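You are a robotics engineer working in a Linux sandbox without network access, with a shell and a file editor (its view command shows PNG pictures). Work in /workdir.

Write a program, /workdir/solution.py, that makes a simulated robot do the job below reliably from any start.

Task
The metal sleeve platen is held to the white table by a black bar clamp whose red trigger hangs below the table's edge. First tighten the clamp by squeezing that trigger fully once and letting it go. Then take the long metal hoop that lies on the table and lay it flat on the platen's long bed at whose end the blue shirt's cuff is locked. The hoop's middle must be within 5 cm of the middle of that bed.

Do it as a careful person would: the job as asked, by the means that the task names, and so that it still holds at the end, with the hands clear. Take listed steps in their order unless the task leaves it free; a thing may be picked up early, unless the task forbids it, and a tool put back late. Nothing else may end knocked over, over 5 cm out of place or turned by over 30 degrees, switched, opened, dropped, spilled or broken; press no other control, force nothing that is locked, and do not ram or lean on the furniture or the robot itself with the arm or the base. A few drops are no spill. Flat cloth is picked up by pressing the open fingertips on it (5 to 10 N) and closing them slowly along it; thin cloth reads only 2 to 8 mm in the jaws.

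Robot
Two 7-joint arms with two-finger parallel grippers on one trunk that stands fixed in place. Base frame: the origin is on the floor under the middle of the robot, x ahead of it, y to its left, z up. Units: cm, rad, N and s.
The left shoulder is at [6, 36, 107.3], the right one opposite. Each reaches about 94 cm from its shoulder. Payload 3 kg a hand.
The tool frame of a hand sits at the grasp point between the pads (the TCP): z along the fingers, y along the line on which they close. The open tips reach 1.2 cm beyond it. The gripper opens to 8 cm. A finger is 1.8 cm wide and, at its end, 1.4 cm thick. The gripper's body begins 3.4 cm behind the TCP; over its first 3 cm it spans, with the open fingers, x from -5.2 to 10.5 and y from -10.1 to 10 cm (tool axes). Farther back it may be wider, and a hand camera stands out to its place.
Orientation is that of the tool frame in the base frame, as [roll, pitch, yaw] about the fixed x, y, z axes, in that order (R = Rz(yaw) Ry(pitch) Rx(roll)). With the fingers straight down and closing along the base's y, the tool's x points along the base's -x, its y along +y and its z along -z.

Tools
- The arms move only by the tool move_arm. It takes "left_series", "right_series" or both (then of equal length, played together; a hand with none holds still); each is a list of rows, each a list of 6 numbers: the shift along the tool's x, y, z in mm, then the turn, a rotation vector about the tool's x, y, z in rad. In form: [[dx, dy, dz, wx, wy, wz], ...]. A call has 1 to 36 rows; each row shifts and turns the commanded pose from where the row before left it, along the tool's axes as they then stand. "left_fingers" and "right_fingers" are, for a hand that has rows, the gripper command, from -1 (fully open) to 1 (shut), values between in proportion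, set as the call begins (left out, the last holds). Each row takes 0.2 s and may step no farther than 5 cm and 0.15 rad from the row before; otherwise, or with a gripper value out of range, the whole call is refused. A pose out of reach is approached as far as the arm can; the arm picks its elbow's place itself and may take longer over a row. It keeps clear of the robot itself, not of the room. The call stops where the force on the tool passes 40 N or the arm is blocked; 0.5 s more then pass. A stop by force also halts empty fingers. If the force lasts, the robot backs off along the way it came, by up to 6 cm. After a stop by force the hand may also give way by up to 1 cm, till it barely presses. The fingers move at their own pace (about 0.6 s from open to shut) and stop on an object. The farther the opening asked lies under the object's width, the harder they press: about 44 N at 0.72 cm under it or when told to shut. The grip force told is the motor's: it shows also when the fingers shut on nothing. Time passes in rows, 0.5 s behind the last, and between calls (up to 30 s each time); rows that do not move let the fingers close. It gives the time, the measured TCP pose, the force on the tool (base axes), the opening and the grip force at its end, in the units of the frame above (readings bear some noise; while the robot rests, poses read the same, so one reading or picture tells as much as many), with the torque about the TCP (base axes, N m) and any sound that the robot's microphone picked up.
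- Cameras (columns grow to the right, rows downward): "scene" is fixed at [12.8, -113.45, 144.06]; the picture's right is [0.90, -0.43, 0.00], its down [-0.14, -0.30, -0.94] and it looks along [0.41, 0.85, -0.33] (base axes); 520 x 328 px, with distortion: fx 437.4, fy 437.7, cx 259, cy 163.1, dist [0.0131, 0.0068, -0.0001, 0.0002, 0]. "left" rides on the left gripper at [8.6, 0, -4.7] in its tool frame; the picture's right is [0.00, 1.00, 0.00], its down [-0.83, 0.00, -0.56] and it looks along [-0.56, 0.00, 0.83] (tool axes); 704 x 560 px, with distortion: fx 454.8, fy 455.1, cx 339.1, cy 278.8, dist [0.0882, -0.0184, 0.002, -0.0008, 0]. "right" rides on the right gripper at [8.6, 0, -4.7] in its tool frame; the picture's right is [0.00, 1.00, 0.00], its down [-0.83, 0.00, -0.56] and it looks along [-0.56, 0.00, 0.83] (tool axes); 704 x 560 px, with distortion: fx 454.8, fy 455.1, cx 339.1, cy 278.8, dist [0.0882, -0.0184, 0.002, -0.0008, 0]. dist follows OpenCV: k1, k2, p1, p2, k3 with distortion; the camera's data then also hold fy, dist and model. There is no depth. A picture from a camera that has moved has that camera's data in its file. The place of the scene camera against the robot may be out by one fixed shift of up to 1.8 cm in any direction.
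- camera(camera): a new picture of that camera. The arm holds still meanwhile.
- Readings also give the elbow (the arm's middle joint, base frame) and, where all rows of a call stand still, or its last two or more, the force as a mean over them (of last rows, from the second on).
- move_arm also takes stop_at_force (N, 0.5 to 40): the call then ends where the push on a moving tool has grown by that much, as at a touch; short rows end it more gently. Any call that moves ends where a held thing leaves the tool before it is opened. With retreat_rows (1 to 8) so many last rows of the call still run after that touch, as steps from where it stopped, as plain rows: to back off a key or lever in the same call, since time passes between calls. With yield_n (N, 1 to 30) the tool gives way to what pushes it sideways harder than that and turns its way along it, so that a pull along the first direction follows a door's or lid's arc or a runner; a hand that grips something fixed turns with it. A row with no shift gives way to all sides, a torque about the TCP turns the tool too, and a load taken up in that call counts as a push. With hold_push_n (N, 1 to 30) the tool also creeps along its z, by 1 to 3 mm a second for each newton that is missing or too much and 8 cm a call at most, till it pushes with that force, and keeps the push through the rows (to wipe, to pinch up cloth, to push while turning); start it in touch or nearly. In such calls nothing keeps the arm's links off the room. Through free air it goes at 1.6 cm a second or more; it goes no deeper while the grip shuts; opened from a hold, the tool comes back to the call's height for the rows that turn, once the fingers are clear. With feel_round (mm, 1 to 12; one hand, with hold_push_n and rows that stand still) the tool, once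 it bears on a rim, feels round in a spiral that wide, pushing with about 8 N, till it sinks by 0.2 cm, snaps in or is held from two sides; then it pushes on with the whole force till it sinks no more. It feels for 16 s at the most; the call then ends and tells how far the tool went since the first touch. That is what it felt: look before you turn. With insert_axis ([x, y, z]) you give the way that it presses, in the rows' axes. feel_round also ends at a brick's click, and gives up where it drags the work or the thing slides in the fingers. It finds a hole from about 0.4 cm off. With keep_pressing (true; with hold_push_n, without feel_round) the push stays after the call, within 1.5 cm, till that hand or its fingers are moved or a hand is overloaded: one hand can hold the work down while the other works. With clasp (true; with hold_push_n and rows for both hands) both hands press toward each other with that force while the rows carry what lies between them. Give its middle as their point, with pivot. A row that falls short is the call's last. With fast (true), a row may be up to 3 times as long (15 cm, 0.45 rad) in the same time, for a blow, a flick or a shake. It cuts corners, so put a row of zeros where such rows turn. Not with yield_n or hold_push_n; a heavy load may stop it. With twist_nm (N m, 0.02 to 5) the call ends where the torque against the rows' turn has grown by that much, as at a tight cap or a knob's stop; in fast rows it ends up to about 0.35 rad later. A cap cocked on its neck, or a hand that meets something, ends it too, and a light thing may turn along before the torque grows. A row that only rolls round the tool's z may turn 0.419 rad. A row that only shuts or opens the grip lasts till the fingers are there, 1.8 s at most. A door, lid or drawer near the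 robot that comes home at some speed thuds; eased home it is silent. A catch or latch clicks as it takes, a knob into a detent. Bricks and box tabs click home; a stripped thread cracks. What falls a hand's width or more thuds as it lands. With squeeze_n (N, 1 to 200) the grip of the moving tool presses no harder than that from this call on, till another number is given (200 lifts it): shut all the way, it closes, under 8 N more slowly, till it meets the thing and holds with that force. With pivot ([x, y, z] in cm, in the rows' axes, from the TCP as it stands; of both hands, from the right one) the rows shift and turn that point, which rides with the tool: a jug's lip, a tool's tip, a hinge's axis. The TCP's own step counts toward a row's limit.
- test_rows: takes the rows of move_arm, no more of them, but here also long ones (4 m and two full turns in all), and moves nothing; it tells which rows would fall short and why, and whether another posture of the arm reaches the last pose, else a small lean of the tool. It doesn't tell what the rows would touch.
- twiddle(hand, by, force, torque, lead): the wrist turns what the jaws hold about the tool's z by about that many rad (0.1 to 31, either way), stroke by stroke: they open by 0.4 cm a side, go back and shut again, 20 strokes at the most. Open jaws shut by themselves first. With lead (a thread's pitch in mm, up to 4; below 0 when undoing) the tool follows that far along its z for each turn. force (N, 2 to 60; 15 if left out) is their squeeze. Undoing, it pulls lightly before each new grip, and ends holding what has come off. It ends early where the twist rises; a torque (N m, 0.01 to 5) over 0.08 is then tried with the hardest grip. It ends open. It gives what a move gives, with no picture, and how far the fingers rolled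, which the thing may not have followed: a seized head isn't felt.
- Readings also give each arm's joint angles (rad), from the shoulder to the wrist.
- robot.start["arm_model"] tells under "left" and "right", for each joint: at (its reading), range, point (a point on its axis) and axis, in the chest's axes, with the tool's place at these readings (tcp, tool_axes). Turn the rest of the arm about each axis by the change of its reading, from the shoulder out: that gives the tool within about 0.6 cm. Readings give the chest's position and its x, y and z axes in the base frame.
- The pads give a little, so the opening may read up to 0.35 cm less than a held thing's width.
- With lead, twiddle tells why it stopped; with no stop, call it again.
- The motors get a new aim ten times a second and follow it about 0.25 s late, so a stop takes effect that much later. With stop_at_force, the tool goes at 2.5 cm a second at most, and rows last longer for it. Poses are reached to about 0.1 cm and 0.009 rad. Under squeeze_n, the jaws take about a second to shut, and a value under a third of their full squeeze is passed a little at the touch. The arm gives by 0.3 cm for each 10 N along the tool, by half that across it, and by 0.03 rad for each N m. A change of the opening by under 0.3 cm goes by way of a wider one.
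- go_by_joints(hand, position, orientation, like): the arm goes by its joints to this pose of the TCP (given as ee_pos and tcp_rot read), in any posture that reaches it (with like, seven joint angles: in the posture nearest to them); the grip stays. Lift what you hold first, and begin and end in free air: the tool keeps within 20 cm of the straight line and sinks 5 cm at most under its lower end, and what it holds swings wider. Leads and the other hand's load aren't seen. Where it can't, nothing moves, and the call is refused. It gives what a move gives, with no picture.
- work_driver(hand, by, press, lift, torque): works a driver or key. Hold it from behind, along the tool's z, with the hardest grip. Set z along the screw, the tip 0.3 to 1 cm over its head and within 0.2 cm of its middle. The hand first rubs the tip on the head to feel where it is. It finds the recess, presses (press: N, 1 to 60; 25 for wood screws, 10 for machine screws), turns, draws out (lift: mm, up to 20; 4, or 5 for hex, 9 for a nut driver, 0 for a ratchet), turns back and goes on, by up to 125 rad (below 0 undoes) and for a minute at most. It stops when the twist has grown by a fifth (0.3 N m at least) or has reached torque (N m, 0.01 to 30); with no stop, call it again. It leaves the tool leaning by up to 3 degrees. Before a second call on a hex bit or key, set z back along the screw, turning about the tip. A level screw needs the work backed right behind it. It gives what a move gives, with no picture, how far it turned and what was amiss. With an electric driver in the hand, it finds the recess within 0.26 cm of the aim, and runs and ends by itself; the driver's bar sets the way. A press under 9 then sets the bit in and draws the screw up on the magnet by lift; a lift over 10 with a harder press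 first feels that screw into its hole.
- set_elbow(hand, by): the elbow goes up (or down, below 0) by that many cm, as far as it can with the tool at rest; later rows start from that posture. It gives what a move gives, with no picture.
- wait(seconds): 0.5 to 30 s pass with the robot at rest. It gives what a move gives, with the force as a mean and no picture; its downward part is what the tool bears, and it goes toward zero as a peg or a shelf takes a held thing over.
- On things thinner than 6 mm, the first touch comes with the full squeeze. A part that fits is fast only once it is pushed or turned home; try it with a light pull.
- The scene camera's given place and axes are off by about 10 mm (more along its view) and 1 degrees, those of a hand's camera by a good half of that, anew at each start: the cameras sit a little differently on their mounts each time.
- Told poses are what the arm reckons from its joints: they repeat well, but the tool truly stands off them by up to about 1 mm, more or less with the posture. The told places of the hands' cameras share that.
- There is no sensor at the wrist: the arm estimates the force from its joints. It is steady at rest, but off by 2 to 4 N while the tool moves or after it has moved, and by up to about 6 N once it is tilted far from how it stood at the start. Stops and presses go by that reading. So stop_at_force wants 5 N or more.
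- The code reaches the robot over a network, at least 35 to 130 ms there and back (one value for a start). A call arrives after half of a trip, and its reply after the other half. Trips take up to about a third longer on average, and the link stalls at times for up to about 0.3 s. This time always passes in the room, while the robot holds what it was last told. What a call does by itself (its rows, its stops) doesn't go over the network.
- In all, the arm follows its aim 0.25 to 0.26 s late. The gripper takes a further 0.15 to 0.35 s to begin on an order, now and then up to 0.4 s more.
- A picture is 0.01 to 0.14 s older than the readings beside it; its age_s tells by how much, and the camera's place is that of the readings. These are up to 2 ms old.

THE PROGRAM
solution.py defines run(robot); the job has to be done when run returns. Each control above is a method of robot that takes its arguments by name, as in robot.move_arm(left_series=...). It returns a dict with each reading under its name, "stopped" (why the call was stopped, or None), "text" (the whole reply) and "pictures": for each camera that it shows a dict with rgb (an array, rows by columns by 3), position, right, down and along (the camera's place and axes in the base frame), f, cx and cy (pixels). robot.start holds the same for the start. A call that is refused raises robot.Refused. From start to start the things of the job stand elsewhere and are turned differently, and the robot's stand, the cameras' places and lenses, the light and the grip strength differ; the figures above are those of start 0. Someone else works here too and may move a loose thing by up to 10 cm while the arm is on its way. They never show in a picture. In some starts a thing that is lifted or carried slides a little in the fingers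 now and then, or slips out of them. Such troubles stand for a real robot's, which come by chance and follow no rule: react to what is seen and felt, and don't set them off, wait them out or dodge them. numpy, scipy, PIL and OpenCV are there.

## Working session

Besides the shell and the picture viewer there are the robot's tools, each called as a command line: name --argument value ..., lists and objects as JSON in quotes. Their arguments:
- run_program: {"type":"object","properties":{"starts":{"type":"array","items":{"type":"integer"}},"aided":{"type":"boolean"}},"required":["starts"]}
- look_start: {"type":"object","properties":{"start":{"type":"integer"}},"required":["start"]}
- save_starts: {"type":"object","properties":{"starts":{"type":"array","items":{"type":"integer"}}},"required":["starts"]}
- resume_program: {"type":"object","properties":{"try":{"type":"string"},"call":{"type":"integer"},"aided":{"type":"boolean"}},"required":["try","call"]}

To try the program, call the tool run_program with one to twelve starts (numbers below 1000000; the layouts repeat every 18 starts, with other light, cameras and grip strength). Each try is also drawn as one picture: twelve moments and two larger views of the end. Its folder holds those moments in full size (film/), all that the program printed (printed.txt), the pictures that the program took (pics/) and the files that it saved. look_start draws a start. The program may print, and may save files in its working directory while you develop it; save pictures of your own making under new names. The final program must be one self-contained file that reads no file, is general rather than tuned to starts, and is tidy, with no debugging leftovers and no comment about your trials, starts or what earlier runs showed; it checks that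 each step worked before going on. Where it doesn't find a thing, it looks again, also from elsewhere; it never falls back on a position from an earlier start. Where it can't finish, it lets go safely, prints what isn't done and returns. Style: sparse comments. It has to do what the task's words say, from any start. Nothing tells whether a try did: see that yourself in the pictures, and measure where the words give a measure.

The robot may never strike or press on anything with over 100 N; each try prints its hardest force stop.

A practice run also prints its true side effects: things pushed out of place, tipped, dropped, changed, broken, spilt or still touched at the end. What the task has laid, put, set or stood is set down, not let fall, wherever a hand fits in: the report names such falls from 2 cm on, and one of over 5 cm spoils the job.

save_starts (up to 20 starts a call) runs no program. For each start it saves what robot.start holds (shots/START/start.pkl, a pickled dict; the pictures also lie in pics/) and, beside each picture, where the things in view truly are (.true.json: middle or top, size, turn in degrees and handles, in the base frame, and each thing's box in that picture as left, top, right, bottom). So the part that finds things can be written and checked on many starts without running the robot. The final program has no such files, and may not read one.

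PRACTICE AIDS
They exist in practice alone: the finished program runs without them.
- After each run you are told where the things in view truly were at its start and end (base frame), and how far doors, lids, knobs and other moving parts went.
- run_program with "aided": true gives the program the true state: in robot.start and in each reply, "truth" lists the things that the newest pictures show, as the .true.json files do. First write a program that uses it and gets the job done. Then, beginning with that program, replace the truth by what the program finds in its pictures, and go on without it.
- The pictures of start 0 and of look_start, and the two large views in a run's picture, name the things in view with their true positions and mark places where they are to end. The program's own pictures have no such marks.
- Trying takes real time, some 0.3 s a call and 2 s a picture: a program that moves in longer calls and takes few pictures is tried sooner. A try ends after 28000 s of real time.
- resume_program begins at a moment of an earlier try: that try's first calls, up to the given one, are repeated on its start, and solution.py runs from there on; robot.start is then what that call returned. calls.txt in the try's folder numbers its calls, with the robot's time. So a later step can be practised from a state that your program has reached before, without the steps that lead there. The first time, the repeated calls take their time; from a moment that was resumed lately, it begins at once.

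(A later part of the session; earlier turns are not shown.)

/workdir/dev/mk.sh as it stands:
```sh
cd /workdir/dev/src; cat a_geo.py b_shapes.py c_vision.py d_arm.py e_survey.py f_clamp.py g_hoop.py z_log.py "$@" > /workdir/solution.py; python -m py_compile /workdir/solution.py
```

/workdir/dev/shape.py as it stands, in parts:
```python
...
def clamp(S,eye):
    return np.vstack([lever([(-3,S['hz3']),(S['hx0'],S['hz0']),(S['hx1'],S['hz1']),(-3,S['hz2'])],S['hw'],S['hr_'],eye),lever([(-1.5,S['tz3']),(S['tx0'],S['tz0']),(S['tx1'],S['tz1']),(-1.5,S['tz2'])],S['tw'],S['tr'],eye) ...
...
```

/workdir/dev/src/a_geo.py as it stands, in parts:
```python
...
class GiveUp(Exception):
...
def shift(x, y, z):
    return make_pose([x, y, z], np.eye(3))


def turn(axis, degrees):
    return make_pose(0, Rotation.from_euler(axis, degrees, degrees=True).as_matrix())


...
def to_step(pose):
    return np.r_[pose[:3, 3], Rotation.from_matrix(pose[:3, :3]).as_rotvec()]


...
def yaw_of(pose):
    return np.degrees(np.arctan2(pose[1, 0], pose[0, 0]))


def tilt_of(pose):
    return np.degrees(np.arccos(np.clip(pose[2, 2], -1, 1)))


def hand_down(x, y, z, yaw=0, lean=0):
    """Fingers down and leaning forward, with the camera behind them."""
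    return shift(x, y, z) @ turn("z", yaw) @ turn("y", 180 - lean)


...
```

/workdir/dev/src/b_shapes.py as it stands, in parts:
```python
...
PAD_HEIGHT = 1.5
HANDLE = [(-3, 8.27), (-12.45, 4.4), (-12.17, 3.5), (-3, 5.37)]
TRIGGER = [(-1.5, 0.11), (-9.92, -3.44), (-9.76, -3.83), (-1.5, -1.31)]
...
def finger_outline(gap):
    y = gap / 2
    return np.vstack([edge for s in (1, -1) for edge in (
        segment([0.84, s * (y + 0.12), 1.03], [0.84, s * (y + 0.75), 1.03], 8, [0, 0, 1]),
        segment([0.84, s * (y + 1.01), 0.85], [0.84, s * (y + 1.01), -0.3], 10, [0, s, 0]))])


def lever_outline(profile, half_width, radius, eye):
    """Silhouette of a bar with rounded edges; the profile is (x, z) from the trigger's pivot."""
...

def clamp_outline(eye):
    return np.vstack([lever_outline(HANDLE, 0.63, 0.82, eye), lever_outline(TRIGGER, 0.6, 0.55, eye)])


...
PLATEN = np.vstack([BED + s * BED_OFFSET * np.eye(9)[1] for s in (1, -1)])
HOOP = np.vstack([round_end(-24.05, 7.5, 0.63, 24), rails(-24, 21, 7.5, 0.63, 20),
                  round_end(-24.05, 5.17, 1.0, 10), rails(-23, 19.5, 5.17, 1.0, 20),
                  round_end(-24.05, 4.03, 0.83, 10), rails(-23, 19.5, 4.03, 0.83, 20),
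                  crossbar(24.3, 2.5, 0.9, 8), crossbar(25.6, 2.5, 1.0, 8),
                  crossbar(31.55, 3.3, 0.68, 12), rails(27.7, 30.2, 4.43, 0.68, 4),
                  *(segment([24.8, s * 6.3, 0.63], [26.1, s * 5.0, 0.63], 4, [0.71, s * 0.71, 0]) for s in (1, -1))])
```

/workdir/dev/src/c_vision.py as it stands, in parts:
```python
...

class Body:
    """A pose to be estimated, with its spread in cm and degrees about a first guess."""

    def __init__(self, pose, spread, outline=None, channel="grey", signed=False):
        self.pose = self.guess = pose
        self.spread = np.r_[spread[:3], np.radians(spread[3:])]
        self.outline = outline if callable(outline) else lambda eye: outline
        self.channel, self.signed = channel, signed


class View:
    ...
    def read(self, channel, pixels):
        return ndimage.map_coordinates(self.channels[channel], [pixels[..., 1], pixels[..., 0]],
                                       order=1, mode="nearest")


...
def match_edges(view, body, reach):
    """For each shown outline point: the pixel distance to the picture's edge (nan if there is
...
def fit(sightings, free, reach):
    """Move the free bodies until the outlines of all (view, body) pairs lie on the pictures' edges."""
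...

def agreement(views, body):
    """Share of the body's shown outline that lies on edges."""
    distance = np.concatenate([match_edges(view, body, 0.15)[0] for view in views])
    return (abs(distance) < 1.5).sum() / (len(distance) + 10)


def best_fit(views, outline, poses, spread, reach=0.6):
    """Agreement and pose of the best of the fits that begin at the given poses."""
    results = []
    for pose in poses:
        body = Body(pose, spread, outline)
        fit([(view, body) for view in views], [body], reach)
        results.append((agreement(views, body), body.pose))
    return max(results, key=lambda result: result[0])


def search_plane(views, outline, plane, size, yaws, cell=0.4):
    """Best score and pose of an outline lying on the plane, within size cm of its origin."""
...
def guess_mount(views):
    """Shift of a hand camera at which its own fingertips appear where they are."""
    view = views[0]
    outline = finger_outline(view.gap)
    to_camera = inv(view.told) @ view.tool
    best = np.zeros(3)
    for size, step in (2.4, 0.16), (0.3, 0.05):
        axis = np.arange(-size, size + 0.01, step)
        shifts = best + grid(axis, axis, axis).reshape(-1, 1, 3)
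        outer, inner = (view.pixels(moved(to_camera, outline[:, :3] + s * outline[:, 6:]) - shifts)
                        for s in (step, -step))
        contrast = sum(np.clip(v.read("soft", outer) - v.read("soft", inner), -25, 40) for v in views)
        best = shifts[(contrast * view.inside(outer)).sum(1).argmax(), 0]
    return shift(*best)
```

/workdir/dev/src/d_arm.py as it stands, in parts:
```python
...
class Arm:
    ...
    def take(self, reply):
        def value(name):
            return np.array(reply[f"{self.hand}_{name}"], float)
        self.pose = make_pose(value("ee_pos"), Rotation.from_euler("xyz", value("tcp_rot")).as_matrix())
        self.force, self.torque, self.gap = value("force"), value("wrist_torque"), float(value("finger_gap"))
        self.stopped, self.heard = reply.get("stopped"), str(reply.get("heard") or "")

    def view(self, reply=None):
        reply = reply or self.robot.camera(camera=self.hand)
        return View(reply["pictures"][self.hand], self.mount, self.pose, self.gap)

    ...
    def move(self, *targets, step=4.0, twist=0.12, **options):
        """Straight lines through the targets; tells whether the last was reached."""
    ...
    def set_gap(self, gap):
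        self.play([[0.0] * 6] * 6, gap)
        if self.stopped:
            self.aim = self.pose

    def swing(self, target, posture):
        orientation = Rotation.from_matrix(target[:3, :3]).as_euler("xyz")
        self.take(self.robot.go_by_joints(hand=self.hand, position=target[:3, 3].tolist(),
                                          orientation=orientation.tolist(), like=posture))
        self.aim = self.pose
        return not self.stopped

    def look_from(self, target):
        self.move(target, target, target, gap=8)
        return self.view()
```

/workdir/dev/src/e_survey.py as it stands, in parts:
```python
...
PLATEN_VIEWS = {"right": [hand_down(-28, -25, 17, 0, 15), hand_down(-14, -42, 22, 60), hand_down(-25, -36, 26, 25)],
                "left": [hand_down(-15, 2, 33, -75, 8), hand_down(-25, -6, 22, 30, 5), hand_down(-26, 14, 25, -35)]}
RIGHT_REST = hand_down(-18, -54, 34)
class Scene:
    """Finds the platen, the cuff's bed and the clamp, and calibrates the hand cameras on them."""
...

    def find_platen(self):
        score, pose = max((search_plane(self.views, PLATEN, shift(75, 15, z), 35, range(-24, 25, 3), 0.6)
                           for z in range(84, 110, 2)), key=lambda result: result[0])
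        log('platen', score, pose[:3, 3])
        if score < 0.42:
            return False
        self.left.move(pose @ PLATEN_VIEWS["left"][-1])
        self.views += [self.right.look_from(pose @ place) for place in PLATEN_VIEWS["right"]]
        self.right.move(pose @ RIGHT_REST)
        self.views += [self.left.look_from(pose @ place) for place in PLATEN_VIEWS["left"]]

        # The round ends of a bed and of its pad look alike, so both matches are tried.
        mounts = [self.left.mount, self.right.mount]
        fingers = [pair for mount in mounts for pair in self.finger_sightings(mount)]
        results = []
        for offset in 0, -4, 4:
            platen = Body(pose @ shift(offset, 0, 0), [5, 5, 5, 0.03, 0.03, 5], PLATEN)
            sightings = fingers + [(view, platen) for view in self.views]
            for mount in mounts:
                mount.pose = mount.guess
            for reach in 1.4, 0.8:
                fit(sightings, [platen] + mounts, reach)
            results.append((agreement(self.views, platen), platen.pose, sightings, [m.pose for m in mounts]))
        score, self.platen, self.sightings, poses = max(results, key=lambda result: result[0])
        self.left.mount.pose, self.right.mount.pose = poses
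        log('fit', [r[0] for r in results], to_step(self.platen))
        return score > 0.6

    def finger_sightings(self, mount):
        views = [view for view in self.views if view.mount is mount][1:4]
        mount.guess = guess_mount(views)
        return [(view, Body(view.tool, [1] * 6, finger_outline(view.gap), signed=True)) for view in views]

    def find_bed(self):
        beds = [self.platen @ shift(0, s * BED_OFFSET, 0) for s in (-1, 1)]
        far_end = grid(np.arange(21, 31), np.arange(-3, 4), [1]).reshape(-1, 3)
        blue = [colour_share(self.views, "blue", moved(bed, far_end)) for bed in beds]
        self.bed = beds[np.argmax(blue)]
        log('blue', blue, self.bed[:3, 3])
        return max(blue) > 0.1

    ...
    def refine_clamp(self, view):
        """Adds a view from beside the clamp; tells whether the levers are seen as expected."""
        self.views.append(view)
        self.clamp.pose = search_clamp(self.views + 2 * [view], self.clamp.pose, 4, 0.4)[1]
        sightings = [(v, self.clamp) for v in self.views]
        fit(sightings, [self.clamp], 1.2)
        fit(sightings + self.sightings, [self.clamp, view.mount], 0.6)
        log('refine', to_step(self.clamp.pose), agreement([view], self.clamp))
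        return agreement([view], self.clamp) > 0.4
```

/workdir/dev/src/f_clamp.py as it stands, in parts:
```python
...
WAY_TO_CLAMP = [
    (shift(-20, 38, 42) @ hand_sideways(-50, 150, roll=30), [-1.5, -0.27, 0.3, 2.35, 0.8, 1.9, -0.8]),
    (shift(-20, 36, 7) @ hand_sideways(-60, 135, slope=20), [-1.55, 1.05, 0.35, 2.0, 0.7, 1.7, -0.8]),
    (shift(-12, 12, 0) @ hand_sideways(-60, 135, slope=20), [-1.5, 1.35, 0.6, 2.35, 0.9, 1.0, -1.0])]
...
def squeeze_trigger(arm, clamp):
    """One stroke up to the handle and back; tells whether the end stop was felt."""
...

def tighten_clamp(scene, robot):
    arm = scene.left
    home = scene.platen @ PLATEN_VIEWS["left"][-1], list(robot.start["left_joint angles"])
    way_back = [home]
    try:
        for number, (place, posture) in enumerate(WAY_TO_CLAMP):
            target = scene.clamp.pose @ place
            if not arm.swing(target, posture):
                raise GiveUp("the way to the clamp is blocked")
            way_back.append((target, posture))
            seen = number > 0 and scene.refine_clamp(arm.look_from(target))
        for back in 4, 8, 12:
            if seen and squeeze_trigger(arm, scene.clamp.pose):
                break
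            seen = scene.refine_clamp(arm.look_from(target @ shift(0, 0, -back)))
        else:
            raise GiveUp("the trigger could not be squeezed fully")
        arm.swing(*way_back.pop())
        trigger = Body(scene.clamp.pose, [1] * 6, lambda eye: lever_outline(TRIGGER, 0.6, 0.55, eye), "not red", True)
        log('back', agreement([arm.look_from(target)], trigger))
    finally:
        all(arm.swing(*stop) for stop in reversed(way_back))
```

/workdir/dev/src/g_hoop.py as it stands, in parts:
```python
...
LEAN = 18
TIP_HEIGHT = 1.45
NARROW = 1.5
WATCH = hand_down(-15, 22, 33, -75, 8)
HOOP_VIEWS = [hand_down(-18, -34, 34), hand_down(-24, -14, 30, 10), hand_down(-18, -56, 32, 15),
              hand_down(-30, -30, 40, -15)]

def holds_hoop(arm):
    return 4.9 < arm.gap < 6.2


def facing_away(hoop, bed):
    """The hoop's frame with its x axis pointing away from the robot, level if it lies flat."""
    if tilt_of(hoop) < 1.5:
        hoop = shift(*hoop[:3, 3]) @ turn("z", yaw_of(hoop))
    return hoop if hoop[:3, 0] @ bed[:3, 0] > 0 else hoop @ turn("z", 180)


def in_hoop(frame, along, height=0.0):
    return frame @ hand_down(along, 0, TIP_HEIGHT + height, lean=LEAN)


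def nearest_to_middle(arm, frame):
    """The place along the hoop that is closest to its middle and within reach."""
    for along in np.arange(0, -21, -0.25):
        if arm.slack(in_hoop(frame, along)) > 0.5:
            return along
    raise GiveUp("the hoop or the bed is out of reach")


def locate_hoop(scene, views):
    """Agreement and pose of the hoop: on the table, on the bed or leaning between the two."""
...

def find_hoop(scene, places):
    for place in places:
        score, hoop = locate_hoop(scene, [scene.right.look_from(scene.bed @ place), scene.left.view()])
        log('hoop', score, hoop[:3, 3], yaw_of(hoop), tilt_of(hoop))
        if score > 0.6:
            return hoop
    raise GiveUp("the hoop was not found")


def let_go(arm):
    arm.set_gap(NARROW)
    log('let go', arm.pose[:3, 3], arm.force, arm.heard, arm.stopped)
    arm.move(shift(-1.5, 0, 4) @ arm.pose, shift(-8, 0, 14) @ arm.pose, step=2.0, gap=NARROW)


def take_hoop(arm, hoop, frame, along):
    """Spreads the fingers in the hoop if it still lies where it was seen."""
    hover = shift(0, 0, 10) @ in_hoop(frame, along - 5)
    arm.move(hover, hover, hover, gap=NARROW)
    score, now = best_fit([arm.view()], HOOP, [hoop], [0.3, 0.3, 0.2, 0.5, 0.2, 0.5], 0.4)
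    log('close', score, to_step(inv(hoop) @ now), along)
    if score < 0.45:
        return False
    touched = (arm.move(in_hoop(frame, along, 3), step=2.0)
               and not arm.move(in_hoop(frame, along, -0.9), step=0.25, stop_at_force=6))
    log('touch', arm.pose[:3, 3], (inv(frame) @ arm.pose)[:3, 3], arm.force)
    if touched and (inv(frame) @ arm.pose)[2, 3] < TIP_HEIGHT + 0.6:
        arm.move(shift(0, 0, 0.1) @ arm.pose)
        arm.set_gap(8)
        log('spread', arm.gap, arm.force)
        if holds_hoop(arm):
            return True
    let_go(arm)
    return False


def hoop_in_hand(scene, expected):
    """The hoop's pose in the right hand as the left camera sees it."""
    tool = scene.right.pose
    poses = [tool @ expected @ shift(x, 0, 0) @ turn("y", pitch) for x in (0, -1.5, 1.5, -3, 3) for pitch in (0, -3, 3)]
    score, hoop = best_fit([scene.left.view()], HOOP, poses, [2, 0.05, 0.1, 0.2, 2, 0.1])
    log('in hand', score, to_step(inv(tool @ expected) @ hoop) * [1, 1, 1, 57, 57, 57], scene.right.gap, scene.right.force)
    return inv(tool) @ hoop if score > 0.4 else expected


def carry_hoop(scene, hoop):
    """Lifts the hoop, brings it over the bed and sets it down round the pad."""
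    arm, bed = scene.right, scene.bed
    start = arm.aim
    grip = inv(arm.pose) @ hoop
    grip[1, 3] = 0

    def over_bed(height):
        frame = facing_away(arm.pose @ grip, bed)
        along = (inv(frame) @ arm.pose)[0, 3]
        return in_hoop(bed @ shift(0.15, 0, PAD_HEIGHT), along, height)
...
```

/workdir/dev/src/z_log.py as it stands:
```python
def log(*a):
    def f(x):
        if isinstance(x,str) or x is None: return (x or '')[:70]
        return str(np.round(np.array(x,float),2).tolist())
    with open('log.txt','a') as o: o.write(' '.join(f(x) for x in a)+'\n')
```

```bash
cd /workdir/dev/src; python - <<'E'
s=open('e_survey.py').read()
i=s.index('    def find_platen'); j=s.index('    def find_bed')
s=s[:i]+'''    def find_platen(self):
        mounts = [self.left.mount, self.right.mount]
        fingers = []
        for mount in mounts:
            views = [view for view in self.views if view.mount is mount][-3:]
            mount.pose = mount.guess = guess_mount(views)
            fingers += [(view, Body(view.tool, FIXED, finger_outline(view.gap), signed=True)) for view in views]
        score, pose = best_of(search_plane(self.views, PLATEN, shift(75, 15, z), 35, range(-24, 25, 3), 0.6)
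                              for z in range(84, 110, 2))
        log('platen', score, pose[:3, 3])
        if score < 0.42:
            return False
        self.left.move(pose @ PLATEN_VIEWS["left"][-1])
        self.views += [self.right.look_from(pose @ place) for place in PLATEN_VIEWS["right"]]
        self.right.move(pose @ RIGHT_REST)
        self.views += [self.left.look_from(pose @ place) for place in PLATEN_VIEWS["left"]]
        pose = best_of(search_plane(self.views, PLATEN, pose @ shift(0, 0, z), 8, range(-2, 3))
                       for z in range(-3, 4))[1]

        # The round ends of a bed and of its pad look alike, so either match is tried.
        results = []
        for offset in 0, -4, 4:
            platen = Body(pose @ shift(offset, 0, 0), [5, 5, 5, 0.03, 0.03, 5], PLATEN)
            sightings = fingers + [(view, platen) for view in self.views]
            for mount in mounts:
                mount.pose = mount.guess
            for reach in 1.4, 0.8:
                fit(sightings, [platen] + mounts, reach)
            results.append((agreement(self.views, platen), platen.pose, sightings, [m.pose for m in mounts]))
        score, self.platen, self.sightings, poses = best_of(results)
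        self.left.mount.pose, self.right.mount.pose = poses
        log('fit', [r[0] for r in results], pose[:3, 3], to_step(self.platen), [agreement([v], b) for v, b in self.sightings])
        return score > 0.72

'''+s[j:]
open('e_survey.py','w').write(s)
s=open('c_vision.py').read()
s=s.replace('''class Body:''','''FIXED = [0.01] * 6


class Body:''')
s=s.replace('''def best_fit(''','''def best_of(results):
    return max(results, key=lambda result: result[0])


def best_fit(''').replace('''body.pose))
    return max(results, key=lambda result: result[0])''','''body.pose))
    return best_of(results)''')
s=s.replace("    view = views[0]\n    outline = finger_outline","    view = views[-1]\n    outline = finger_outline")
open('c_vision.py','w').write(s)
s=open('f_clamp.py').read()
i=s.index('def tighten_clamp')
s=s[:i]+'''def tighten_clamp(scene):
    arm = scene.left
    way_back = [(arm.aim, arm.posture)]
    try:
        for number, (place, posture) in enumerate(WAY_TO_CLAMP):
            beside = scene.clamp.pose @ place
            if not arm.swing(beside, posture):
                raise GiveUp("the way to the clamp is blocked")
            way_back.append((beside, posture))
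            seen = number > 0 and scene.refine_clamp(arm.look_from(beside))
        for back in 4, 8, 12:
            if seen and squeeze_trigger(arm, scene.clamp.pose):
                break
            seen = scene.refine_clamp(arm.look_from(beside @ shift(0, 0, -back)))
        else:
            raise GiveUp("the trigger could not be squeezed fully")
        arm.swing(*way_back.pop())
        at_rest = Body(scene.clamp.pose, FIXED, trigger_outline, "not red", signed=True)
        log('back', agreement([arm.view()], at_rest))
        if all(agreement([arm.look_from(beside @ shift(0, 0, -back))], at_rest, 4) < 0.4 for back in (0, 6)):
            raise GiveUp("the trigger did not spring back")
    finally:
        for target, posture in reversed(way_back):
            if not arm.swing(target, posture):
                raise GiveUp("the way back from the clamp is blocked")


'''
open('f_clamp.py','w').write(s)
s=open('b_shapes.py').read()
s=s.replace('''def clamp_outline(eye):
    return np.vstack([lever_outline(HANDLE, 0.63, 0.82, eye), lever_outline(TRIGGER, 0.6, 0.55, eye)])''','''def trigger_outline(eye):
    return lever_outline(TRIGGER, 0.6, 0.55, eye)


def clamp_outline(eye):
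    return np.vstack([lever_outline(HANDLE, 0.63, 0.82, eye), trigger_outline(eye)])''')
open('b_shapes.py','w').write(s)
s=open('c_vision.py').read()
s=s.replace('''def agreement(views, body):
    """Share of the body's shown outline that lies on edges."""
    distance = np.concatenate([match_edges(view, body, 0.15)[0] for view in views])
    return (abs(distance) < 1.5).sum()''','''def agreement(views, body, pixels=1.5):
    """Share of the body's shown outline that lies on edges."""
    distance = np.concatenate([match_edges(view, body, pixels / 10)[0] for view in views])
    return (abs(distance) < pixels).sum()''')
open('c_vision.py','w').write(s)
s=open('d_arm.py').read()
s=s.replace('''        self.stopped, self.heard =''','''        self.posture = value("joint angles").tolist()
        self.stopped, self.heard =''')
open('d_arm.py','w').write(s)
s=open('e_survey.py').read()
s=s.replace("agreement([view], self.clamp))","agreement([view], self.clamp), agreement([view], self.clamp, 3))").replace("return agreement([view], self.clamp) > 0.4","return agreement([view], self.clamp, 3) > 0.6")
open('e_survey.py','w').write(s)

s=open('g_hoop.py').read()
i=s.index('def take_hoop')
s=s.replace("NARROW = 1.5\n","NARROW = 1.5\nSEAT = shift(0.2, -0.15, PAD_HEIGHT)\nCARRY_HEIGHT = 3.5\n")
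i=s.index('def take_hoop')
s=s[:i]+'''def take_hoop(arm, hoop, frame, along):
    """Spreads the fingers in the hoop if it still lies where it was seen."""
    hover = shift(0, 0, 10) @ in_hoop(frame, along - 5)
    arm.move(hover, hover, hover, gap=NARROW)
    score, now = best_fit([arm.view()], HOOP, [hoop], [0.3, 0.3, 0.2, 0.5, 0.2, 0.5], 0.4)
    log('close', score, to_step(inv(hoop) @ now), along)
    if score < 0.4 or norm((now - hoop)[:3, 3]) > 0.8:
        return False
    if arm.move(in_hoop(frame, along, 3), step=2.0):
        arm.move(in_hoop(frame, along, -0.6), step=0.25, stop_at_force=6)
    height = (inv(frame) @ arm.pose)[2, 3] - TIP_HEIGHT
    log('touch', arm.pose[:3, 3], height, arm.force)
    if height < 0.5:
        arm.move(in_hoop(frame, along, max(height + 0.1, -0.2)))
        arm.set_gap(8)
        log('spread', arm.gap, arm.force)
        if holds_hoop(arm):
            return True
    let_go(arm)
    return False


def hoop_in_hand(scene, grip):
    """The hoop's pose in the right hand: as it was gripped, unless the left camera shows otherwise."""
    tool, views = scene.right.pose, [scene.left.view()]
    poses = [tool @ grip @ shift(x, 0, 0) @ turn("y", pitch) for x in np.arange(-6, 7, 1.5) for pitch in (0, -4, 4)]
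    score, hoop = best_fit(views, HOOP, poses, [2, 0.1, 0.3, 1, 3, 0.2], 0.8)
    unchanged = best_fit(views, HOOP, [tool @ grip], [0.1, 0.1, 0.3, 1, 0.7, 0.2])[0]
    log('in hand', score, unchanged, to_step(inv(tool @ grip) @ hoop) * [1, 1, 1, 57, 57, 57], scene.right.gap, scene.right.force)
    if max(score, unchanged) < 0.45:
        return None
    return inv(tool) @ hoop if score > unchanged + 0.03 else grip


def carry_hoop(scene, hoop):
    """Lifts the hoop, brings it over the bed and sets it down round the pad.
    A hoop that hangs badly is put back where it lay."""
    arm, seat = scene.right, scene.bed @ SEAT
    start = arm.aim
    grip = inv(arm.pose) @ hoop
    grip[1, 3] = 0

    def over_seat(held, height):
        along = (inv(facing_away(arm.pose @ held, seat)) @ arm.pose)[0, 3]
        return in_hoop(seat, min(along, nearest_to_middle(arm, seat) + 0.4), height)

    above = over_seat(grip, CARRY_HEIGHT)
    lifted = hand_down(start[0, 3] - 1, start[1, 3], above[2, 3], yaw_of(start) + 180, LEAN)
    arm.move(shift(0, 0, 2) @ start, lifted, step=1.5, twist=0.06)
    held = hoop_in_hand(scene, grip) if holds_hoop(arm) and not arm.stopped else None
    if held is not None and tilt_of(arm.pose @ held) < 4 and arm.move(above, step=2.5) and holds_hoop(arm):
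        held = hoop_in_hand(scene, grip)
        held = grip if held is None else held
        arm.move(over_seat(held, 2), over_seat(held, 1.2), step=0.8)
        arm.move(over_seat(held, -0.15), step=0.25, stop_at_force=6)
        log('down', arm.pose[:3, 3], yaw_of(arm.pose), arm.force, arm.gap, arm.heard, arm.stopped)
    elif holds_hoop(arm):
        arm.move(lifted, step=2.5)
        arm.move(start, step=0.5, stop_at_force=10)


def slide_home(arm, bed, x, y):
    """Works a hoop that rides on the pad over to its place without lifting it."""
    seat = bed @ SEAT
    along = nearest_to_middle(arm, seat) - max(x, 0)
    arm.move(in_hoop(seat @ shift(x, y, 0), along - 4, 9), in_hoop(seat @ shift(x, y, 0), along, 3), gap=NARROW)
    if arm.move(in_hoop(seat @ shift(x, y, 0), along, 0.1), step=0.3, stop_at_force=8):
        arm.move(in_hoop(seat @ shift(x, 0, 0), along, 0.1), step=0.3, stop_at_force=20)
        arm.set_gap(6.3)
        arm.move(in_hoop(seat, along, 0.1), step=0.4, stop_at_force=20)
    log('slid', arm.pose[:3, 3], arm.gap, arm.force, arm.stopped)


def lay_hoop(scene):
    arm, bed = scene.right, scene.bed
    scene.left.move(bed @ WATCH, gap=8)
    for tries_left in range(10, -1, -1):
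        hoop = find_hoop(scene)
        x, y, z = (inv(bed) @ hoop)[:3, 3]
        if np.hypot(x, y) < 3.5 and abs(z) < 2.5 and tilt_of(hoop) < 4:
            print(f"The hoop lies {np.hypot(x, y):.1f} cm from the bed's middle, "
                  f"tilted by {tilt_of(hoop):.1f} degrees.")
            return
        if not tries_left:
            raise GiveUp("the hoop would not come to lie flat on the bed")
        frame = facing_away(hoop, bed)
        along = min(nearest_to_middle(arm, frame), nearest_to_middle(arm, bed @ SEAT @ shift(0, 0, CARRY_HEIGHT)))
        if abs(y) < 4 and abs(x) < 12 and -1 < z < PAD_HEIGHT - 0.3:
            slide_home(arm, bed, x, y)
        elif not take_hoop(arm, hoop, frame, along):
            continue
        elif along < -4:
            arm.move(shift(along - 1, 0, 0.1) @ arm.aim, step=0.5, stop_at_force=25)
        else:
            carry_hoop(scene, hoop)
        let_go(arm)


def run(robot):
    left, right = Arm(robot, "left"), Arm(robot, "right")
    undone = "The clamp is not tightened and the hoop is not on the bed"
    try:
        scene = Scene(robot, left, right)
        tighten_clamp(scene)
        print("The trigger was squeezed to its stop and has sprung back.")
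        undone = "The hoop is not on the bed"
        lay_hoop(scene)
    except (GiveUp, robot.Refused) as problem:
        print(f"{undone}: {problem}.")
        if holds_hoop(right):
            right.move(shift(0, 0, -15) @ right.pose, step=0.4, stop_at_force=8)
            let_go(right)
'''
s=s.replace('''def find_hoop(scene, places):
    for place in places:
        score, hoop = locate_hoop(scene, [scene.right.look_from(scene.bed @ place), scene.left.view()])''','''def find_hoop(scene):
    places = [scene.bed @ place for place in HOOP_VIEWS]
    if abs((inv(scene.bed) @ scene.right.pose)[1, 3]) < 12:
        places[:2] = places[1::-1]
    for place in places:
        score, hoop = locate_hoop(scene, [scene.right.look_from(place), scene.left.view()])''')
open('g_hoop.py','w').write(s)
E
sh ../mk.sh
```

```text
(no output)
```

run_program --starts '[29,34,100,101,102,103,104,105,106,107,109,111]'

```text
start 29: the program ran to its end; ended at 118 s after 71 calls; force stops 0; side effects: none; picture: runs/021_start29/film.png
truly, at the start (base frame, cm): clamp trigger middle [53.7, 19.6, 69.1], turned to -0.0 degrees (shut 0.0, open 24.0); sleeve hoop middle [90.8, -41.1, 90.6], turned 28.0 degrees; first sleeve bed top [79.3, -0.8, 96.8], turned 0.0 degrees; bar clamp middle [67.2, 19.6, 79.1], turned 0.0 degrees; sleeve platen middle [82.3, 19.1, 94.1], turned 0.0 degrees; clamp release button middle [59.3, 17.4, 80.6], slid to -0.0 (shut 0.0, open 0.6); clamp jaw middle [60.9, 19.6, 77.4], slid to 0.05 (shut 0.0, open -10.5)
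truly, at the end (base frame, cm): clamp trigger middle [53.7, 19.6, 69.1], turned to -0.0 degrees (shut 0.0, open 24.0); sleeve hoop middle [79.6, -1.0, 97.8], turned 0.0 degrees; first sleeve bed top [79.3, -0.8, 96.8], turned 0.0 degrees; bar clamp middle [67.2, 19.6, 79.1], turned 0.0 degrees; sleeve platen middle [82.3, 19.1, 94.1], turned 0.0 degrees
truly, parts that move: clamp trigger turns from 0 (shut) to 24 (open) degrees: -0 at the start, -0 to 24 on the way, -0 at the end; clamp release button slides from 0 (shut) to 6 (open) mm: -0 at the start, -0 to -0 on the way, -0 at the end; clamp jaw slides from 0 (shut) to -105 (open) mm: 0.5 at the start, 0.5 to 0.7 on the way, 0.7 at the end; first cuff lock turns from 0 (shut) to 100 (open) degrees: 0.7 at the start, 0.7 to 0.7 on the way, 0.7 at the end
The trigger was squeezed to its stop and has sprung back.
The hoop lies 0.4 cm from the bed's middle, tilted by 1.3 degrees.

start 34: the program ran to its end; ended at 113 s after 71 calls; force stops 0; side effects: none; picture: runs/021_start34/film.png
truly, at the start (base frame, cm): clamp trigger middle [48.7, 24.6, 69.1], turned to -0.0 degrees (shut 0.0, open 24.0); sleeve hoop middle [92.0, -29.0, 90.6], turned -177.0 degrees; first sleeve bed top [74.3, 4.2, 96.8], turned 0.0 degrees; bar clamp middle [62.2, 24.6, 79.1], turned 0.0 degrees; sleeve platen middle [77.3, 24.1, 94.1], turned 0.0 degrees
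truly, at the end (base frame, cm): clamp trigger middle [48.7, 24.6, 69.1], turned to -0.0 degrees (shut 0.0, open 24.0); sleeve hoop middle [74.5, 3.9, 98.2], turned 180.0 degrees; first sleeve bed top [74.3, 4.2, 96.8], turned 0.0 degrees; bar clamp middle [62.2, 24.6, 79.1], turned 0.0 degrees; sleeve platen middle [77.3, 24.1, 94.1], turned 0.0 degrees
truly, parts that move: clamp trigger turns from 0 (shut) to 24 (open) degrees: -0 at the start, -0 to 24 on the way, -0 at the end; clamp release button slides from 0 (shut) to 6 (open) mm: -0 at the start, -0 to -0 on the way, -0 at the end; clamp jaw slides from 0 (shut) to -105 (open) mm: 0.5 at the start, 0.5 to 0.7 on the way, 0.7 at the end; first cuff lock turns from 0 (shut) to 100 (open) degrees: 0.7 at the start, 0.7 to 0.7 on the way, 0.7 at the end
The trigger was squeezed to its stop and has sprung back.
The hoop lies 0.3 cm from the bed's middle, tilted by 1.8 degrees.

start 100: the program ran to its end; ended at 117 s after 71 calls; force stops 1, the hardest at 40 N; side effects: none; picture: runs/021_start100/film.png
truly, at the start (base frame, cm): clamp trigger middle [53.7, 29.6, 69.1], turned to -0.0 degrees (shut 0.0, open 24.0); sleeve hoop middle [85.4, -29.8, 90.6], turned -16.0 degrees; first sleeve bed top [79.3, 9.2, 96.8], turned 0.0 degrees; bar clamp middle [67.2, 29.6, 79.1], turned 0.0 degrees; sleeve platen middle [82.3, 29.1, 94.1], turned 0.0 degrees; clamp release button middle [59.3, 27.4, 80.6], slid to -0.0 (shut 0.0, open 0.6); clamp jaw middle [60.9, 29.6, 77.4], slid to 0.05 (shut 0.0, open -10.5)
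truly, at the end (base frame, cm): clamp trigger middle [53.7, 29.6, 69.1], turned to -0.0 degrees (shut 0.0, open 24.0); sleeve hoop middle [79.8, 9.1, 98.5], turned 0.0 degrees; first sleeve bed top [79.3, 9.2, 96.8], turned 0.0 degrees; bar clamp middle [67.2, 29.6, 79.1], turned 0.0 degrees; sleeve platen middle [82.3, 29.1, 94.1], turned 0.0 degrees
truly, parts that move: clamp trigger turns from 0 (shut) to 24 (open) degrees: -0 at the start, -0 to 24 on the way, -0 at the end; clamp release button slides from 0 (shut) to 6 (open) mm: -0 at the start, -0 to -0 on the way, -0 at the end; clamp jaw slides from 0 (shut) to -105 (open) mm: 0.5 at the start, 0.5 to 0.7 on the way, 0.7 at the end; first cuff lock turns from 0 (shut) to 100 (open) degrees: 0.7 at the start, 0.7 to 0.8 on the way, 0.8 at the end
The trigger was squeezed to its stop and has sprung back.
The hoop lies 0.5 cm from the bed's middle, tilted by 2.6 degrees.

start 101: the program ran to its end; ended at 149 s after 89 calls; force stops 0; side effects: none; picture: runs/021_start101/film.png
truly, at the start (base frame, cm): clamp trigger middle [53.7, 19.6, 69.1], turned to -0.0 degrees (shut 0.0, open 24.0); sleeve hoop middle [90.8, -41.1, 90.6], turned 28.0 degrees; first sleeve bed top [79.3, -0.8, 96.8], turned 0.0 degrees; bar clamp middle [67.2, 19.6, 79.1], turned 0.0 degrees; sleeve platen middle [82.3, 19.1, 94.1], turned 0.0 degrees; clamp release button middle [59.3, 17.4, 80.6], slid to -0.0 (shut 0.0, open 0.6); clamp jaw middle [60.9, 19.6, 77.4], slid to 0.05 (shut 0.0, open -10.5)
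truly, at the end (base frame, cm): clamp trigger middle [53.7, 19.6, 69.1], turned to -0.0 degrees (shut 0.0, open 24.0); sleeve hoop middle [79.7, -1.0, 97.8], turned 0.0 degrees; first sleeve bed top [79.3, -0.8, 96.8], turned 0.0 degrees; bar clamp middle [67.2, 19.6, 79.1], turned 0.0 degrees; sleeve platen middle [82.3, 19.1, 94.1], turned 0.0 degrees
truly, parts that move: clamp trigger turns from 0 (shut) to 24 (open) degrees: -0 at the start, -0 to 24 on the way, -0 at the end; clamp release button slides from 0 (shut) to 6 (open) mm: -0 at the start, -0 to -0 on the way, -0 at the end; clamp jaw slides from 0 (shut) to -105 (open) mm: 0.5 at the start, 0.5 to 0.7 on the way, 0.7 at the end; first cuff lock turns from 0 (shut) to 100 (open) degrees: 0.7 at the start, 0.7 to 0.7 on the way, 0.7 at the end
The trigger was squeezed to its stop and has sprung back.
The hoop lies 0.4 cm from the bed's middle, tilted by 1.2 degrees.

start 102: the program ran to its end; ended at 112 s after 71 calls; force stops 0; side effects: none; picture: runs/021_start102/film.png
truly, at the start (base frame, cm): clamp trigger middle [53.7, 29.6, 69.1], turned to -0.0 degrees (shut 0.0, open 24.0); sleeve hoop middle [88.0, -17.6, 90.6], turned -175.0 degrees; first sleeve bed top [79.3, 9.2, 96.8], turned 0.0 degrees; bar clamp middle [67.2, 29.6, 79.1], turned 0.0 degrees; sleeve platen middle [82.3, 29.1, 94.1], turned 0.0 degrees; clamp release button middle [59.3, 27.4, 80.6], slid to -0.0 (shut 0.0, open 0.6); clamp jaw middle [60.9, 29.6, 77.4], slid to 0.05 (shut 0.0, open -10.5)
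truly, at the end (base frame, cm): clamp trigger middle [53.7, 29.6, 69.1], turned to -0.0 degrees (shut 0.0, open 24.0); sleeve hoop middle [79.6, 8.9, 98.2], turned 180.0 degrees; first sleeve bed top [79.3, 9.2, 96.8], turned 0.0 degrees; bar clamp middle [67.2, 29.6, 79.1], turned 0.0 degrees; sleeve platen middle [82.3, 29.1, 94.1], turned 0.0 degrees
truly, parts that move: clamp trigger turns from 0 (shut) to 24 (open) degrees: -0 at the start, -0 to 24 on the way, -0 at the end; clamp release button slides from 0 (shut) to 6 (open) mm: -0 at the start, -0 to -0 on the way, -0 at the end; clamp jaw slides from 0 (shut) to -105 (open) mm: 0.5 at the start, 0.5 to 0.7 on the way, 0.7 at the end; first cuff lock turns from 0 (shut) to 100 (open) degrees: 0.7 at the start, 0.7 to 0.7 on the way, 0.7 at the end
The trigger was squeezed to its stop and has sprung back.
The hoop lies 1.1 cm from the bed's middle, tilted by 2.3 degrees.

start 103: the program ran to its end; ended at 115 s after 70 calls; force stops 0; side effects: none; picture: runs/021_start103/film.png
truly, at the start (base frame, cm): clamp trigger middle [53.7, 24.6, 69.1], turned to -0.0 degrees (shut 0.0, open 24.0); sleeve hoop middle [84.6, -35.8, 90.6], turned -27.0 degrees; first sleeve bed top [79.3, 4.2, 96.8], turned 0.0 degrees; bar clamp middle [67.2, 24.6, 79.1], turned 0.0 degrees; sleeve platen middle [82.3, 24.1, 94.1], turned 0.0 degrees; clamp release button middle [59.3, 22.4, 80.6], slid to -0.0 (shut 0.0, open 0.6); clamp jaw middle [60.9, 24.6, 77.4], slid to 0.05 (shut 0.0, open -10.5)
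truly, at the end (base frame, cm): clamp trigger middle [53.7, 24.6, 69.1], turned to -0.0 degrees (shut 0.0, open 24.0); sleeve hoop middle [79.6, 4.0, 97.8], turned 0.0 degrees; first sleeve bed top [79.3, 4.2, 96.8], turned 0.0 degrees; bar clamp middle [67.2, 24.6, 79.1], turned 0.0 degrees; sleeve platen middle [82.3, 24.1, 94.1], turned 0.0 degrees
truly, parts that move: clamp trigger turns from 0 (shut) to 24 (open) degrees: -0 at the start, -0 to 24 on the way, -0 at the end; clamp release button slides from 0 (shut) to 6 (open) mm: -0 at the start, -0 to -0 on the way, -0 at the end; clamp jaw slides from 0 (shut) to -105 (open) mm: 0.5 at the start, 0.5 to 0.7 on the way, 0.7 at the end; first cuff lock turns from 0 (shut) to 100 (open) degrees: 0.7 at the start, 0.7 to 0.7 on the way, 0.7 at the end
The trigger was squeezed to its stop and has sprung back.
The hoop lies 0.4 cm from the bed's middle, tilted by 1.0 degrees.

start 104: the program ran to its end; ended at 112 s after 71 calls; force stops 0; side effects: none; picture: runs/021_start104/film.png
truly, at the start (base frame, cm): clamp trigger middle [53.7, 24.6, 69.1], turned to -0.0 degrees (shut 0.0, open 24.0); sleeve hoop middle [91.1, -23.8, 90.6], turned -162.0 degrees; first sleeve bed top [79.3, 4.2, 96.8], turned 0.0 degrees; bar clamp middle [67.2, 24.6, 79.1], turned 0.0 degrees; sleeve platen middle [82.3, 24.1, 94.1], turned 0.0 degrees
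truly, at the end (base frame, cm): clamp trigger middle [53.7, 24.6, 69.1], turned to -0.0 degrees (shut 0.0, open 24.0); sleeve hoop middle [79.5, 3.8, 98.3], turned -180.0 degrees; first sleeve bed top [79.3, 4.2, 96.8], turned 0.0 degrees; bar clamp middle [67.2, 24.6, 79.1], turned 0.0 degrees; sleeve platen middle [82.3, 24.1, 94.1], turned 0.0 degrees
truly, parts that move: clamp trigger turns from 0 (shut) to 24 (open) degrees: -0 at the start, -0 to 24 on the way, -0 at the end; clamp release button slides from 0 (shut) to 6 (open) mm: -0 at the start, -0 to -0 on the way, -0 at the end; clamp jaw slides from 0 (shut) to -105 (open) mm: 0.5 at the start, 0.5 to 0.7 on the way, 0.7 at the end; first cuff lock turns from 0 (shut) to 100 (open) degrees: 0.7 at the start, 0.7 to 0.7 on the way, 0.7 at the end
The trigger was squeezed to its stop and has sprung back.
The hoop lies 0.4 cm from the bed's middle, tilted by 2.1 degrees.

start 105: the program ran to its end; ended at 115 s after 71 calls; force stops 0; side effects: none; picture: runs/021_start105/film.png
truly, at the start (base frame, cm): clamp trigger middle [53.7, 19.6, 69.1], turned to -0.0 degrees (shut 0.0, open 24.0); sleeve hoop middle [84.6, -28.5, 90.6], turned 179.0 degrees; first sleeve bed top [79.3, -0.8, 96.8], turned 0.0 degrees; bar clamp middle [67.2, 19.6, 79.1], turned 0.0 degrees; sleeve platen middle [82.3, 19.1, 94.1], turned 0.0 degrees; clamp release button middle [59.3, 17.4, 80.6], slid to -0.0 (shut 0.0, open 0.6)
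truly, at the end (base frame, cm): clamp trigger middle [53.7, 19.6, 69.1], turned to -0.0 degrees (shut 0.0, open 24.0); sleeve hoop middle [79.4, -1.2, 98.2], turned 180.0 degrees; first sleeve bed top [79.3, -0.8, 96.8], turned 0.0 degrees; bar clamp middle [67.2, 19.6, 79.1], turned 0.0 degrees; sleeve platen middle [82.3, 19.1, 94.1], turned 0.0 degrees
truly, parts that move: clamp trigger turns from 0 (shut) to 24 (open) degrees: -0 at the start, -0 to 24 on the way, -0 at the end; clamp release button slides from 0 (shut) to 6 (open) mm: -0 at the start, -0 to -0 on the way, -0 at the end; clamp jaw slides from 0 (shut) to -105 (open) mm: 0.5 at the start, 0.5 to 0.7 on the way, 0.7 at the end; first cuff lock turns from 0 (shut) to 100 (open) degrees: 0.7 at the start, 0.7 to 0.7 on the way, 0.7 at the end
The trigger was squeezed to its stop and has sprung back.
The hoop lies 0.3 cm from the bed's middle, tilted by 1.8 degrees.

start 106: the program ran to its end; ended at 115 s after 71 calls; force stops 0; side effects: none; picture: runs/021_start106/film.png
truly, at the start (base frame, cm): clamp trigger middle [48.7, 24.6, 69.1], turned to -0.0 degrees (shut 0.0, open 24.0); sleeve hoop middle [92.0, -29.0, 90.6], turned -177.0 degrees; first sleeve bed top [74.3, 4.2, 96.8], turned 0.0 degrees; bar clamp middle [62.2, 24.6, 79.1], turned 0.0 degrees; sleeve platen middle [77.3, 24.1, 94.1], turned 0.0 degrees
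truly, at the end (base frame, cm): clamp trigger middle [48.7, 24.7, 69.1], turned to -0.0 degrees (shut 0.0, open 24.0); sleeve hoop middle [74.6, 3.9, 98.6], turned 180.0 degrees; first sleeve bed top [74.3, 4.2, 96.8], turned 0.0 degrees; bar clamp middle [62.2, 24.6, 79.1], turned 0.0 degrees; sleeve platen middle [77.3, 24.1, 94.1], turned 0.0 degrees
truly, parts that move: clamp trigger turns from 0 (shut) to 24 (open) degrees: -0 at the start, -0 to 24 on the way, -0 at the end; clamp release button slides from 0 (shut) to 6 (open) mm: -0 at the start, -0 to -0 on the way, -0 at the end; clamp jaw slides from 0 (shut) to -105 (open) mm: 0.5 at the start, 0.5 to 0.7 on the way, 0.7 at the end; first cuff lock turns from 0 (shut) to 100 (open) degrees: 0.7 at the start, 0.7 to 0.7 on the way, 0.7 at the end
The trigger was squeezed to its stop and has sprung back.
The hoop lies 0.4 cm from the bed's middle, tilted by 0.7 degrees.

start 107: the program ran to its end; ended at 150 s after 89 calls; force stops 0; side effects: none; picture: runs/021_start107/film.png
truly, at the start (base frame, cm): clamp trigger middle [48.7, 29.6, 69.1], turned to -0.0 degrees (shut 0.0, open 24.0); sleeve hoop middle [88.7, -24.8, 90.6], turned 3.0 degrees; first sleeve bed top [74.3, 9.2, 96.8], turned 0.0 degrees; bar clamp middle [62.2, 29.6, 79.1], turned 0.0 degrees; sleeve platen middle [77.3, 29.1, 94.1], turned 0.0 degrees; clamp release button middle [54.3, 27.4, 80.6], slid to -0.0 (shut 0.0, open 0.6); clamp jaw middle [55.9, 29.6, 77.4], slid to 0.05 (shut 0.0, open -10.5)
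truly, at the end (base frame, cm): clamp trigger middle [48.7, 29.6, 69.1], turned to -0.0 degrees (shut 0.0, open 24.0); sleeve hoop middle [74.6, 8.9, 97.8], turned 0.0 degrees; first sleeve bed top [74.3, 9.2, 96.8], turned 0.0 degrees; bar clamp middle [62.2, 29.6, 79.1], turned 0.0 degrees; sleeve platen middle [77.3, 29.1, 94.1], turned 0.0 degrees
truly, parts that move: clamp trigger turns from 0 (shut) to 24 (open) degrees: -0 at the start, -0 to 24 on the way, -0 at the end; clamp release button slides from 0 (shut) to 6 (open) mm: -0 at the start, -0 to -0 on the way, -0 at the end; clamp jaw slides from 0 (shut) to -105 (open) mm: 0.5 at the start, 0.5 to 0.7 on the way, 0.7 at the end; first cuff lock turns from 0 (shut) to 100 (open) degrees: 0.7 at the start, 0.7 to 0.7 on the way, 0.7 at the end
The trigger was squeezed to its stop and has sprung back.
The hoop lies 0.4 cm from the bed's middle, tilted by 1.0 degrees.

start 109: the program ran to its end; ended at 119 s after 72 calls; force stops 1, the hardest at 40 N; side effects: none; picture: runs/021_start109/film.png
truly, at the start (base frame, cm): clamp trigger middle [48.7, 24.6, 69.1], turned to -0.0 degrees (shut 0.0, open 24.0); sleeve hoop middle [81.2, -38.7, 90.6], turned -8.0 degrees; first sleeve bed top [74.3, 4.2, 96.8], turned 0.0 degrees; bar clamp middle [62.2, 24.6, 79.1], turned 0.0 degrees; sleeve platen middle [77.3, 24.1, 94.1], turned 0.0 degrees; clamp release button middle [54.3, 22.4, 80.6], slid to -0.0 (shut 0.0, open 0.6)
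truly, at the end (base frame, cm): clamp trigger middle [48.7, 24.7, 69.1], turned to -0.0 degrees (shut 0.0, open 24.0); sleeve hoop middle [75.0, 4.2, 98.4], turned 0.0 degrees; first sleeve bed top [74.3, 4.2, 96.8], turned 0.0 degrees; bar clamp middle [62.2, 24.6, 79.1], turned 0.0 degrees; sleeve platen middle [77.3, 24.1, 94.1], turned 0.0 degrees
truly, parts that move: clamp trigger turns from 0 (shut) to 24 (open) degrees: -0 at the start, -0 to 24 on the way, -0 at the end; clamp release button slides from 0 (shut) to 6 (open) mm: -0 at the start, -0 to -0 on the way, -0 at the end; clamp jaw slides from 0 (shut) to -105 (open) mm: 0.5 at the start, 0.5 to 0.7 on the way, 0.7 at the end; first cuff lock turns from 0 (shut) to 100 (open) degrees: 0.7 at the start, 0.7 to 0.8 on the way, 0.8 at the end
The trigger was squeezed to its stop and has sprung back.
The hoop lies 0.7 cm from the bed's middle, tilted by 3.0 degrees.

start 111: the program ran to its end; ended at 112 s after 71 calls; force stops 0; side effects: none; picture: runs/021_start111/film.png
truly, at the start (base frame, cm): clamp trigger middle [53.7, 24.6, 69.1], turned to -0.0 degrees (shut 0.0, open 24.0); sleeve hoop middle [85.5, -30.4, 90.6], turned -12.0 degrees; first sleeve bed top [79.3, 4.2, 96.8], turned 0.0 degrees; bar clamp middle [67.2, 24.6, 79.1], turned 0.0 degrees; sleeve platen middle [82.3, 24.1, 94.1], turned 0.0 degrees; clamp release button middle [59.3, 22.4, 80.6], slid to -0.0 (shut 0.0, open 0.6); clamp jaw middle [60.9, 24.6, 77.4], slid to 0.05 (shut 0.0, open -10.5)
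truly, at the end (base frame, cm): clamp trigger middle [53.7, 24.6, 69.1], turned to -0.0 degrees (shut 0.0, open 24.0); sleeve hoop middle [79.7, 4.0, 97.8], turned 0.0 degrees; first sleeve bed top [79.3, 4.2, 96.8], turned 0.0 degrees; bar clamp middle [67.2, 24.6, 79.1], turned 0.0 degrees; sleeve platen middle [82.3, 24.1, 94.1], turned 0.0 degrees
truly, parts that move: clamp trigger turns from 0 (shut) to 24 (open) degrees: -0 at the start, -0 to 24 on the way, -0 at the end; clamp release button slides from 0 (shut) to 6 (open) mm: -0 at the start, -0 to -0 on the way, -0 at the end; clamp jaw slides from 0 (shut) to -105 (open) mm: 0.5 at the start, 0.5 to 0.7 on the way, 0.7 at the end; first cuff lock turns from 0 (shut) to 100 (open) degrees: 0.7 at the start, 0.7 to 0.7 on the way, 0.7 at the end
The trigger was squeezed to its stop and has sprung back.
The hoop lies 0.3 cm from the bed's middle, tilted by 0.9 degrees.
```

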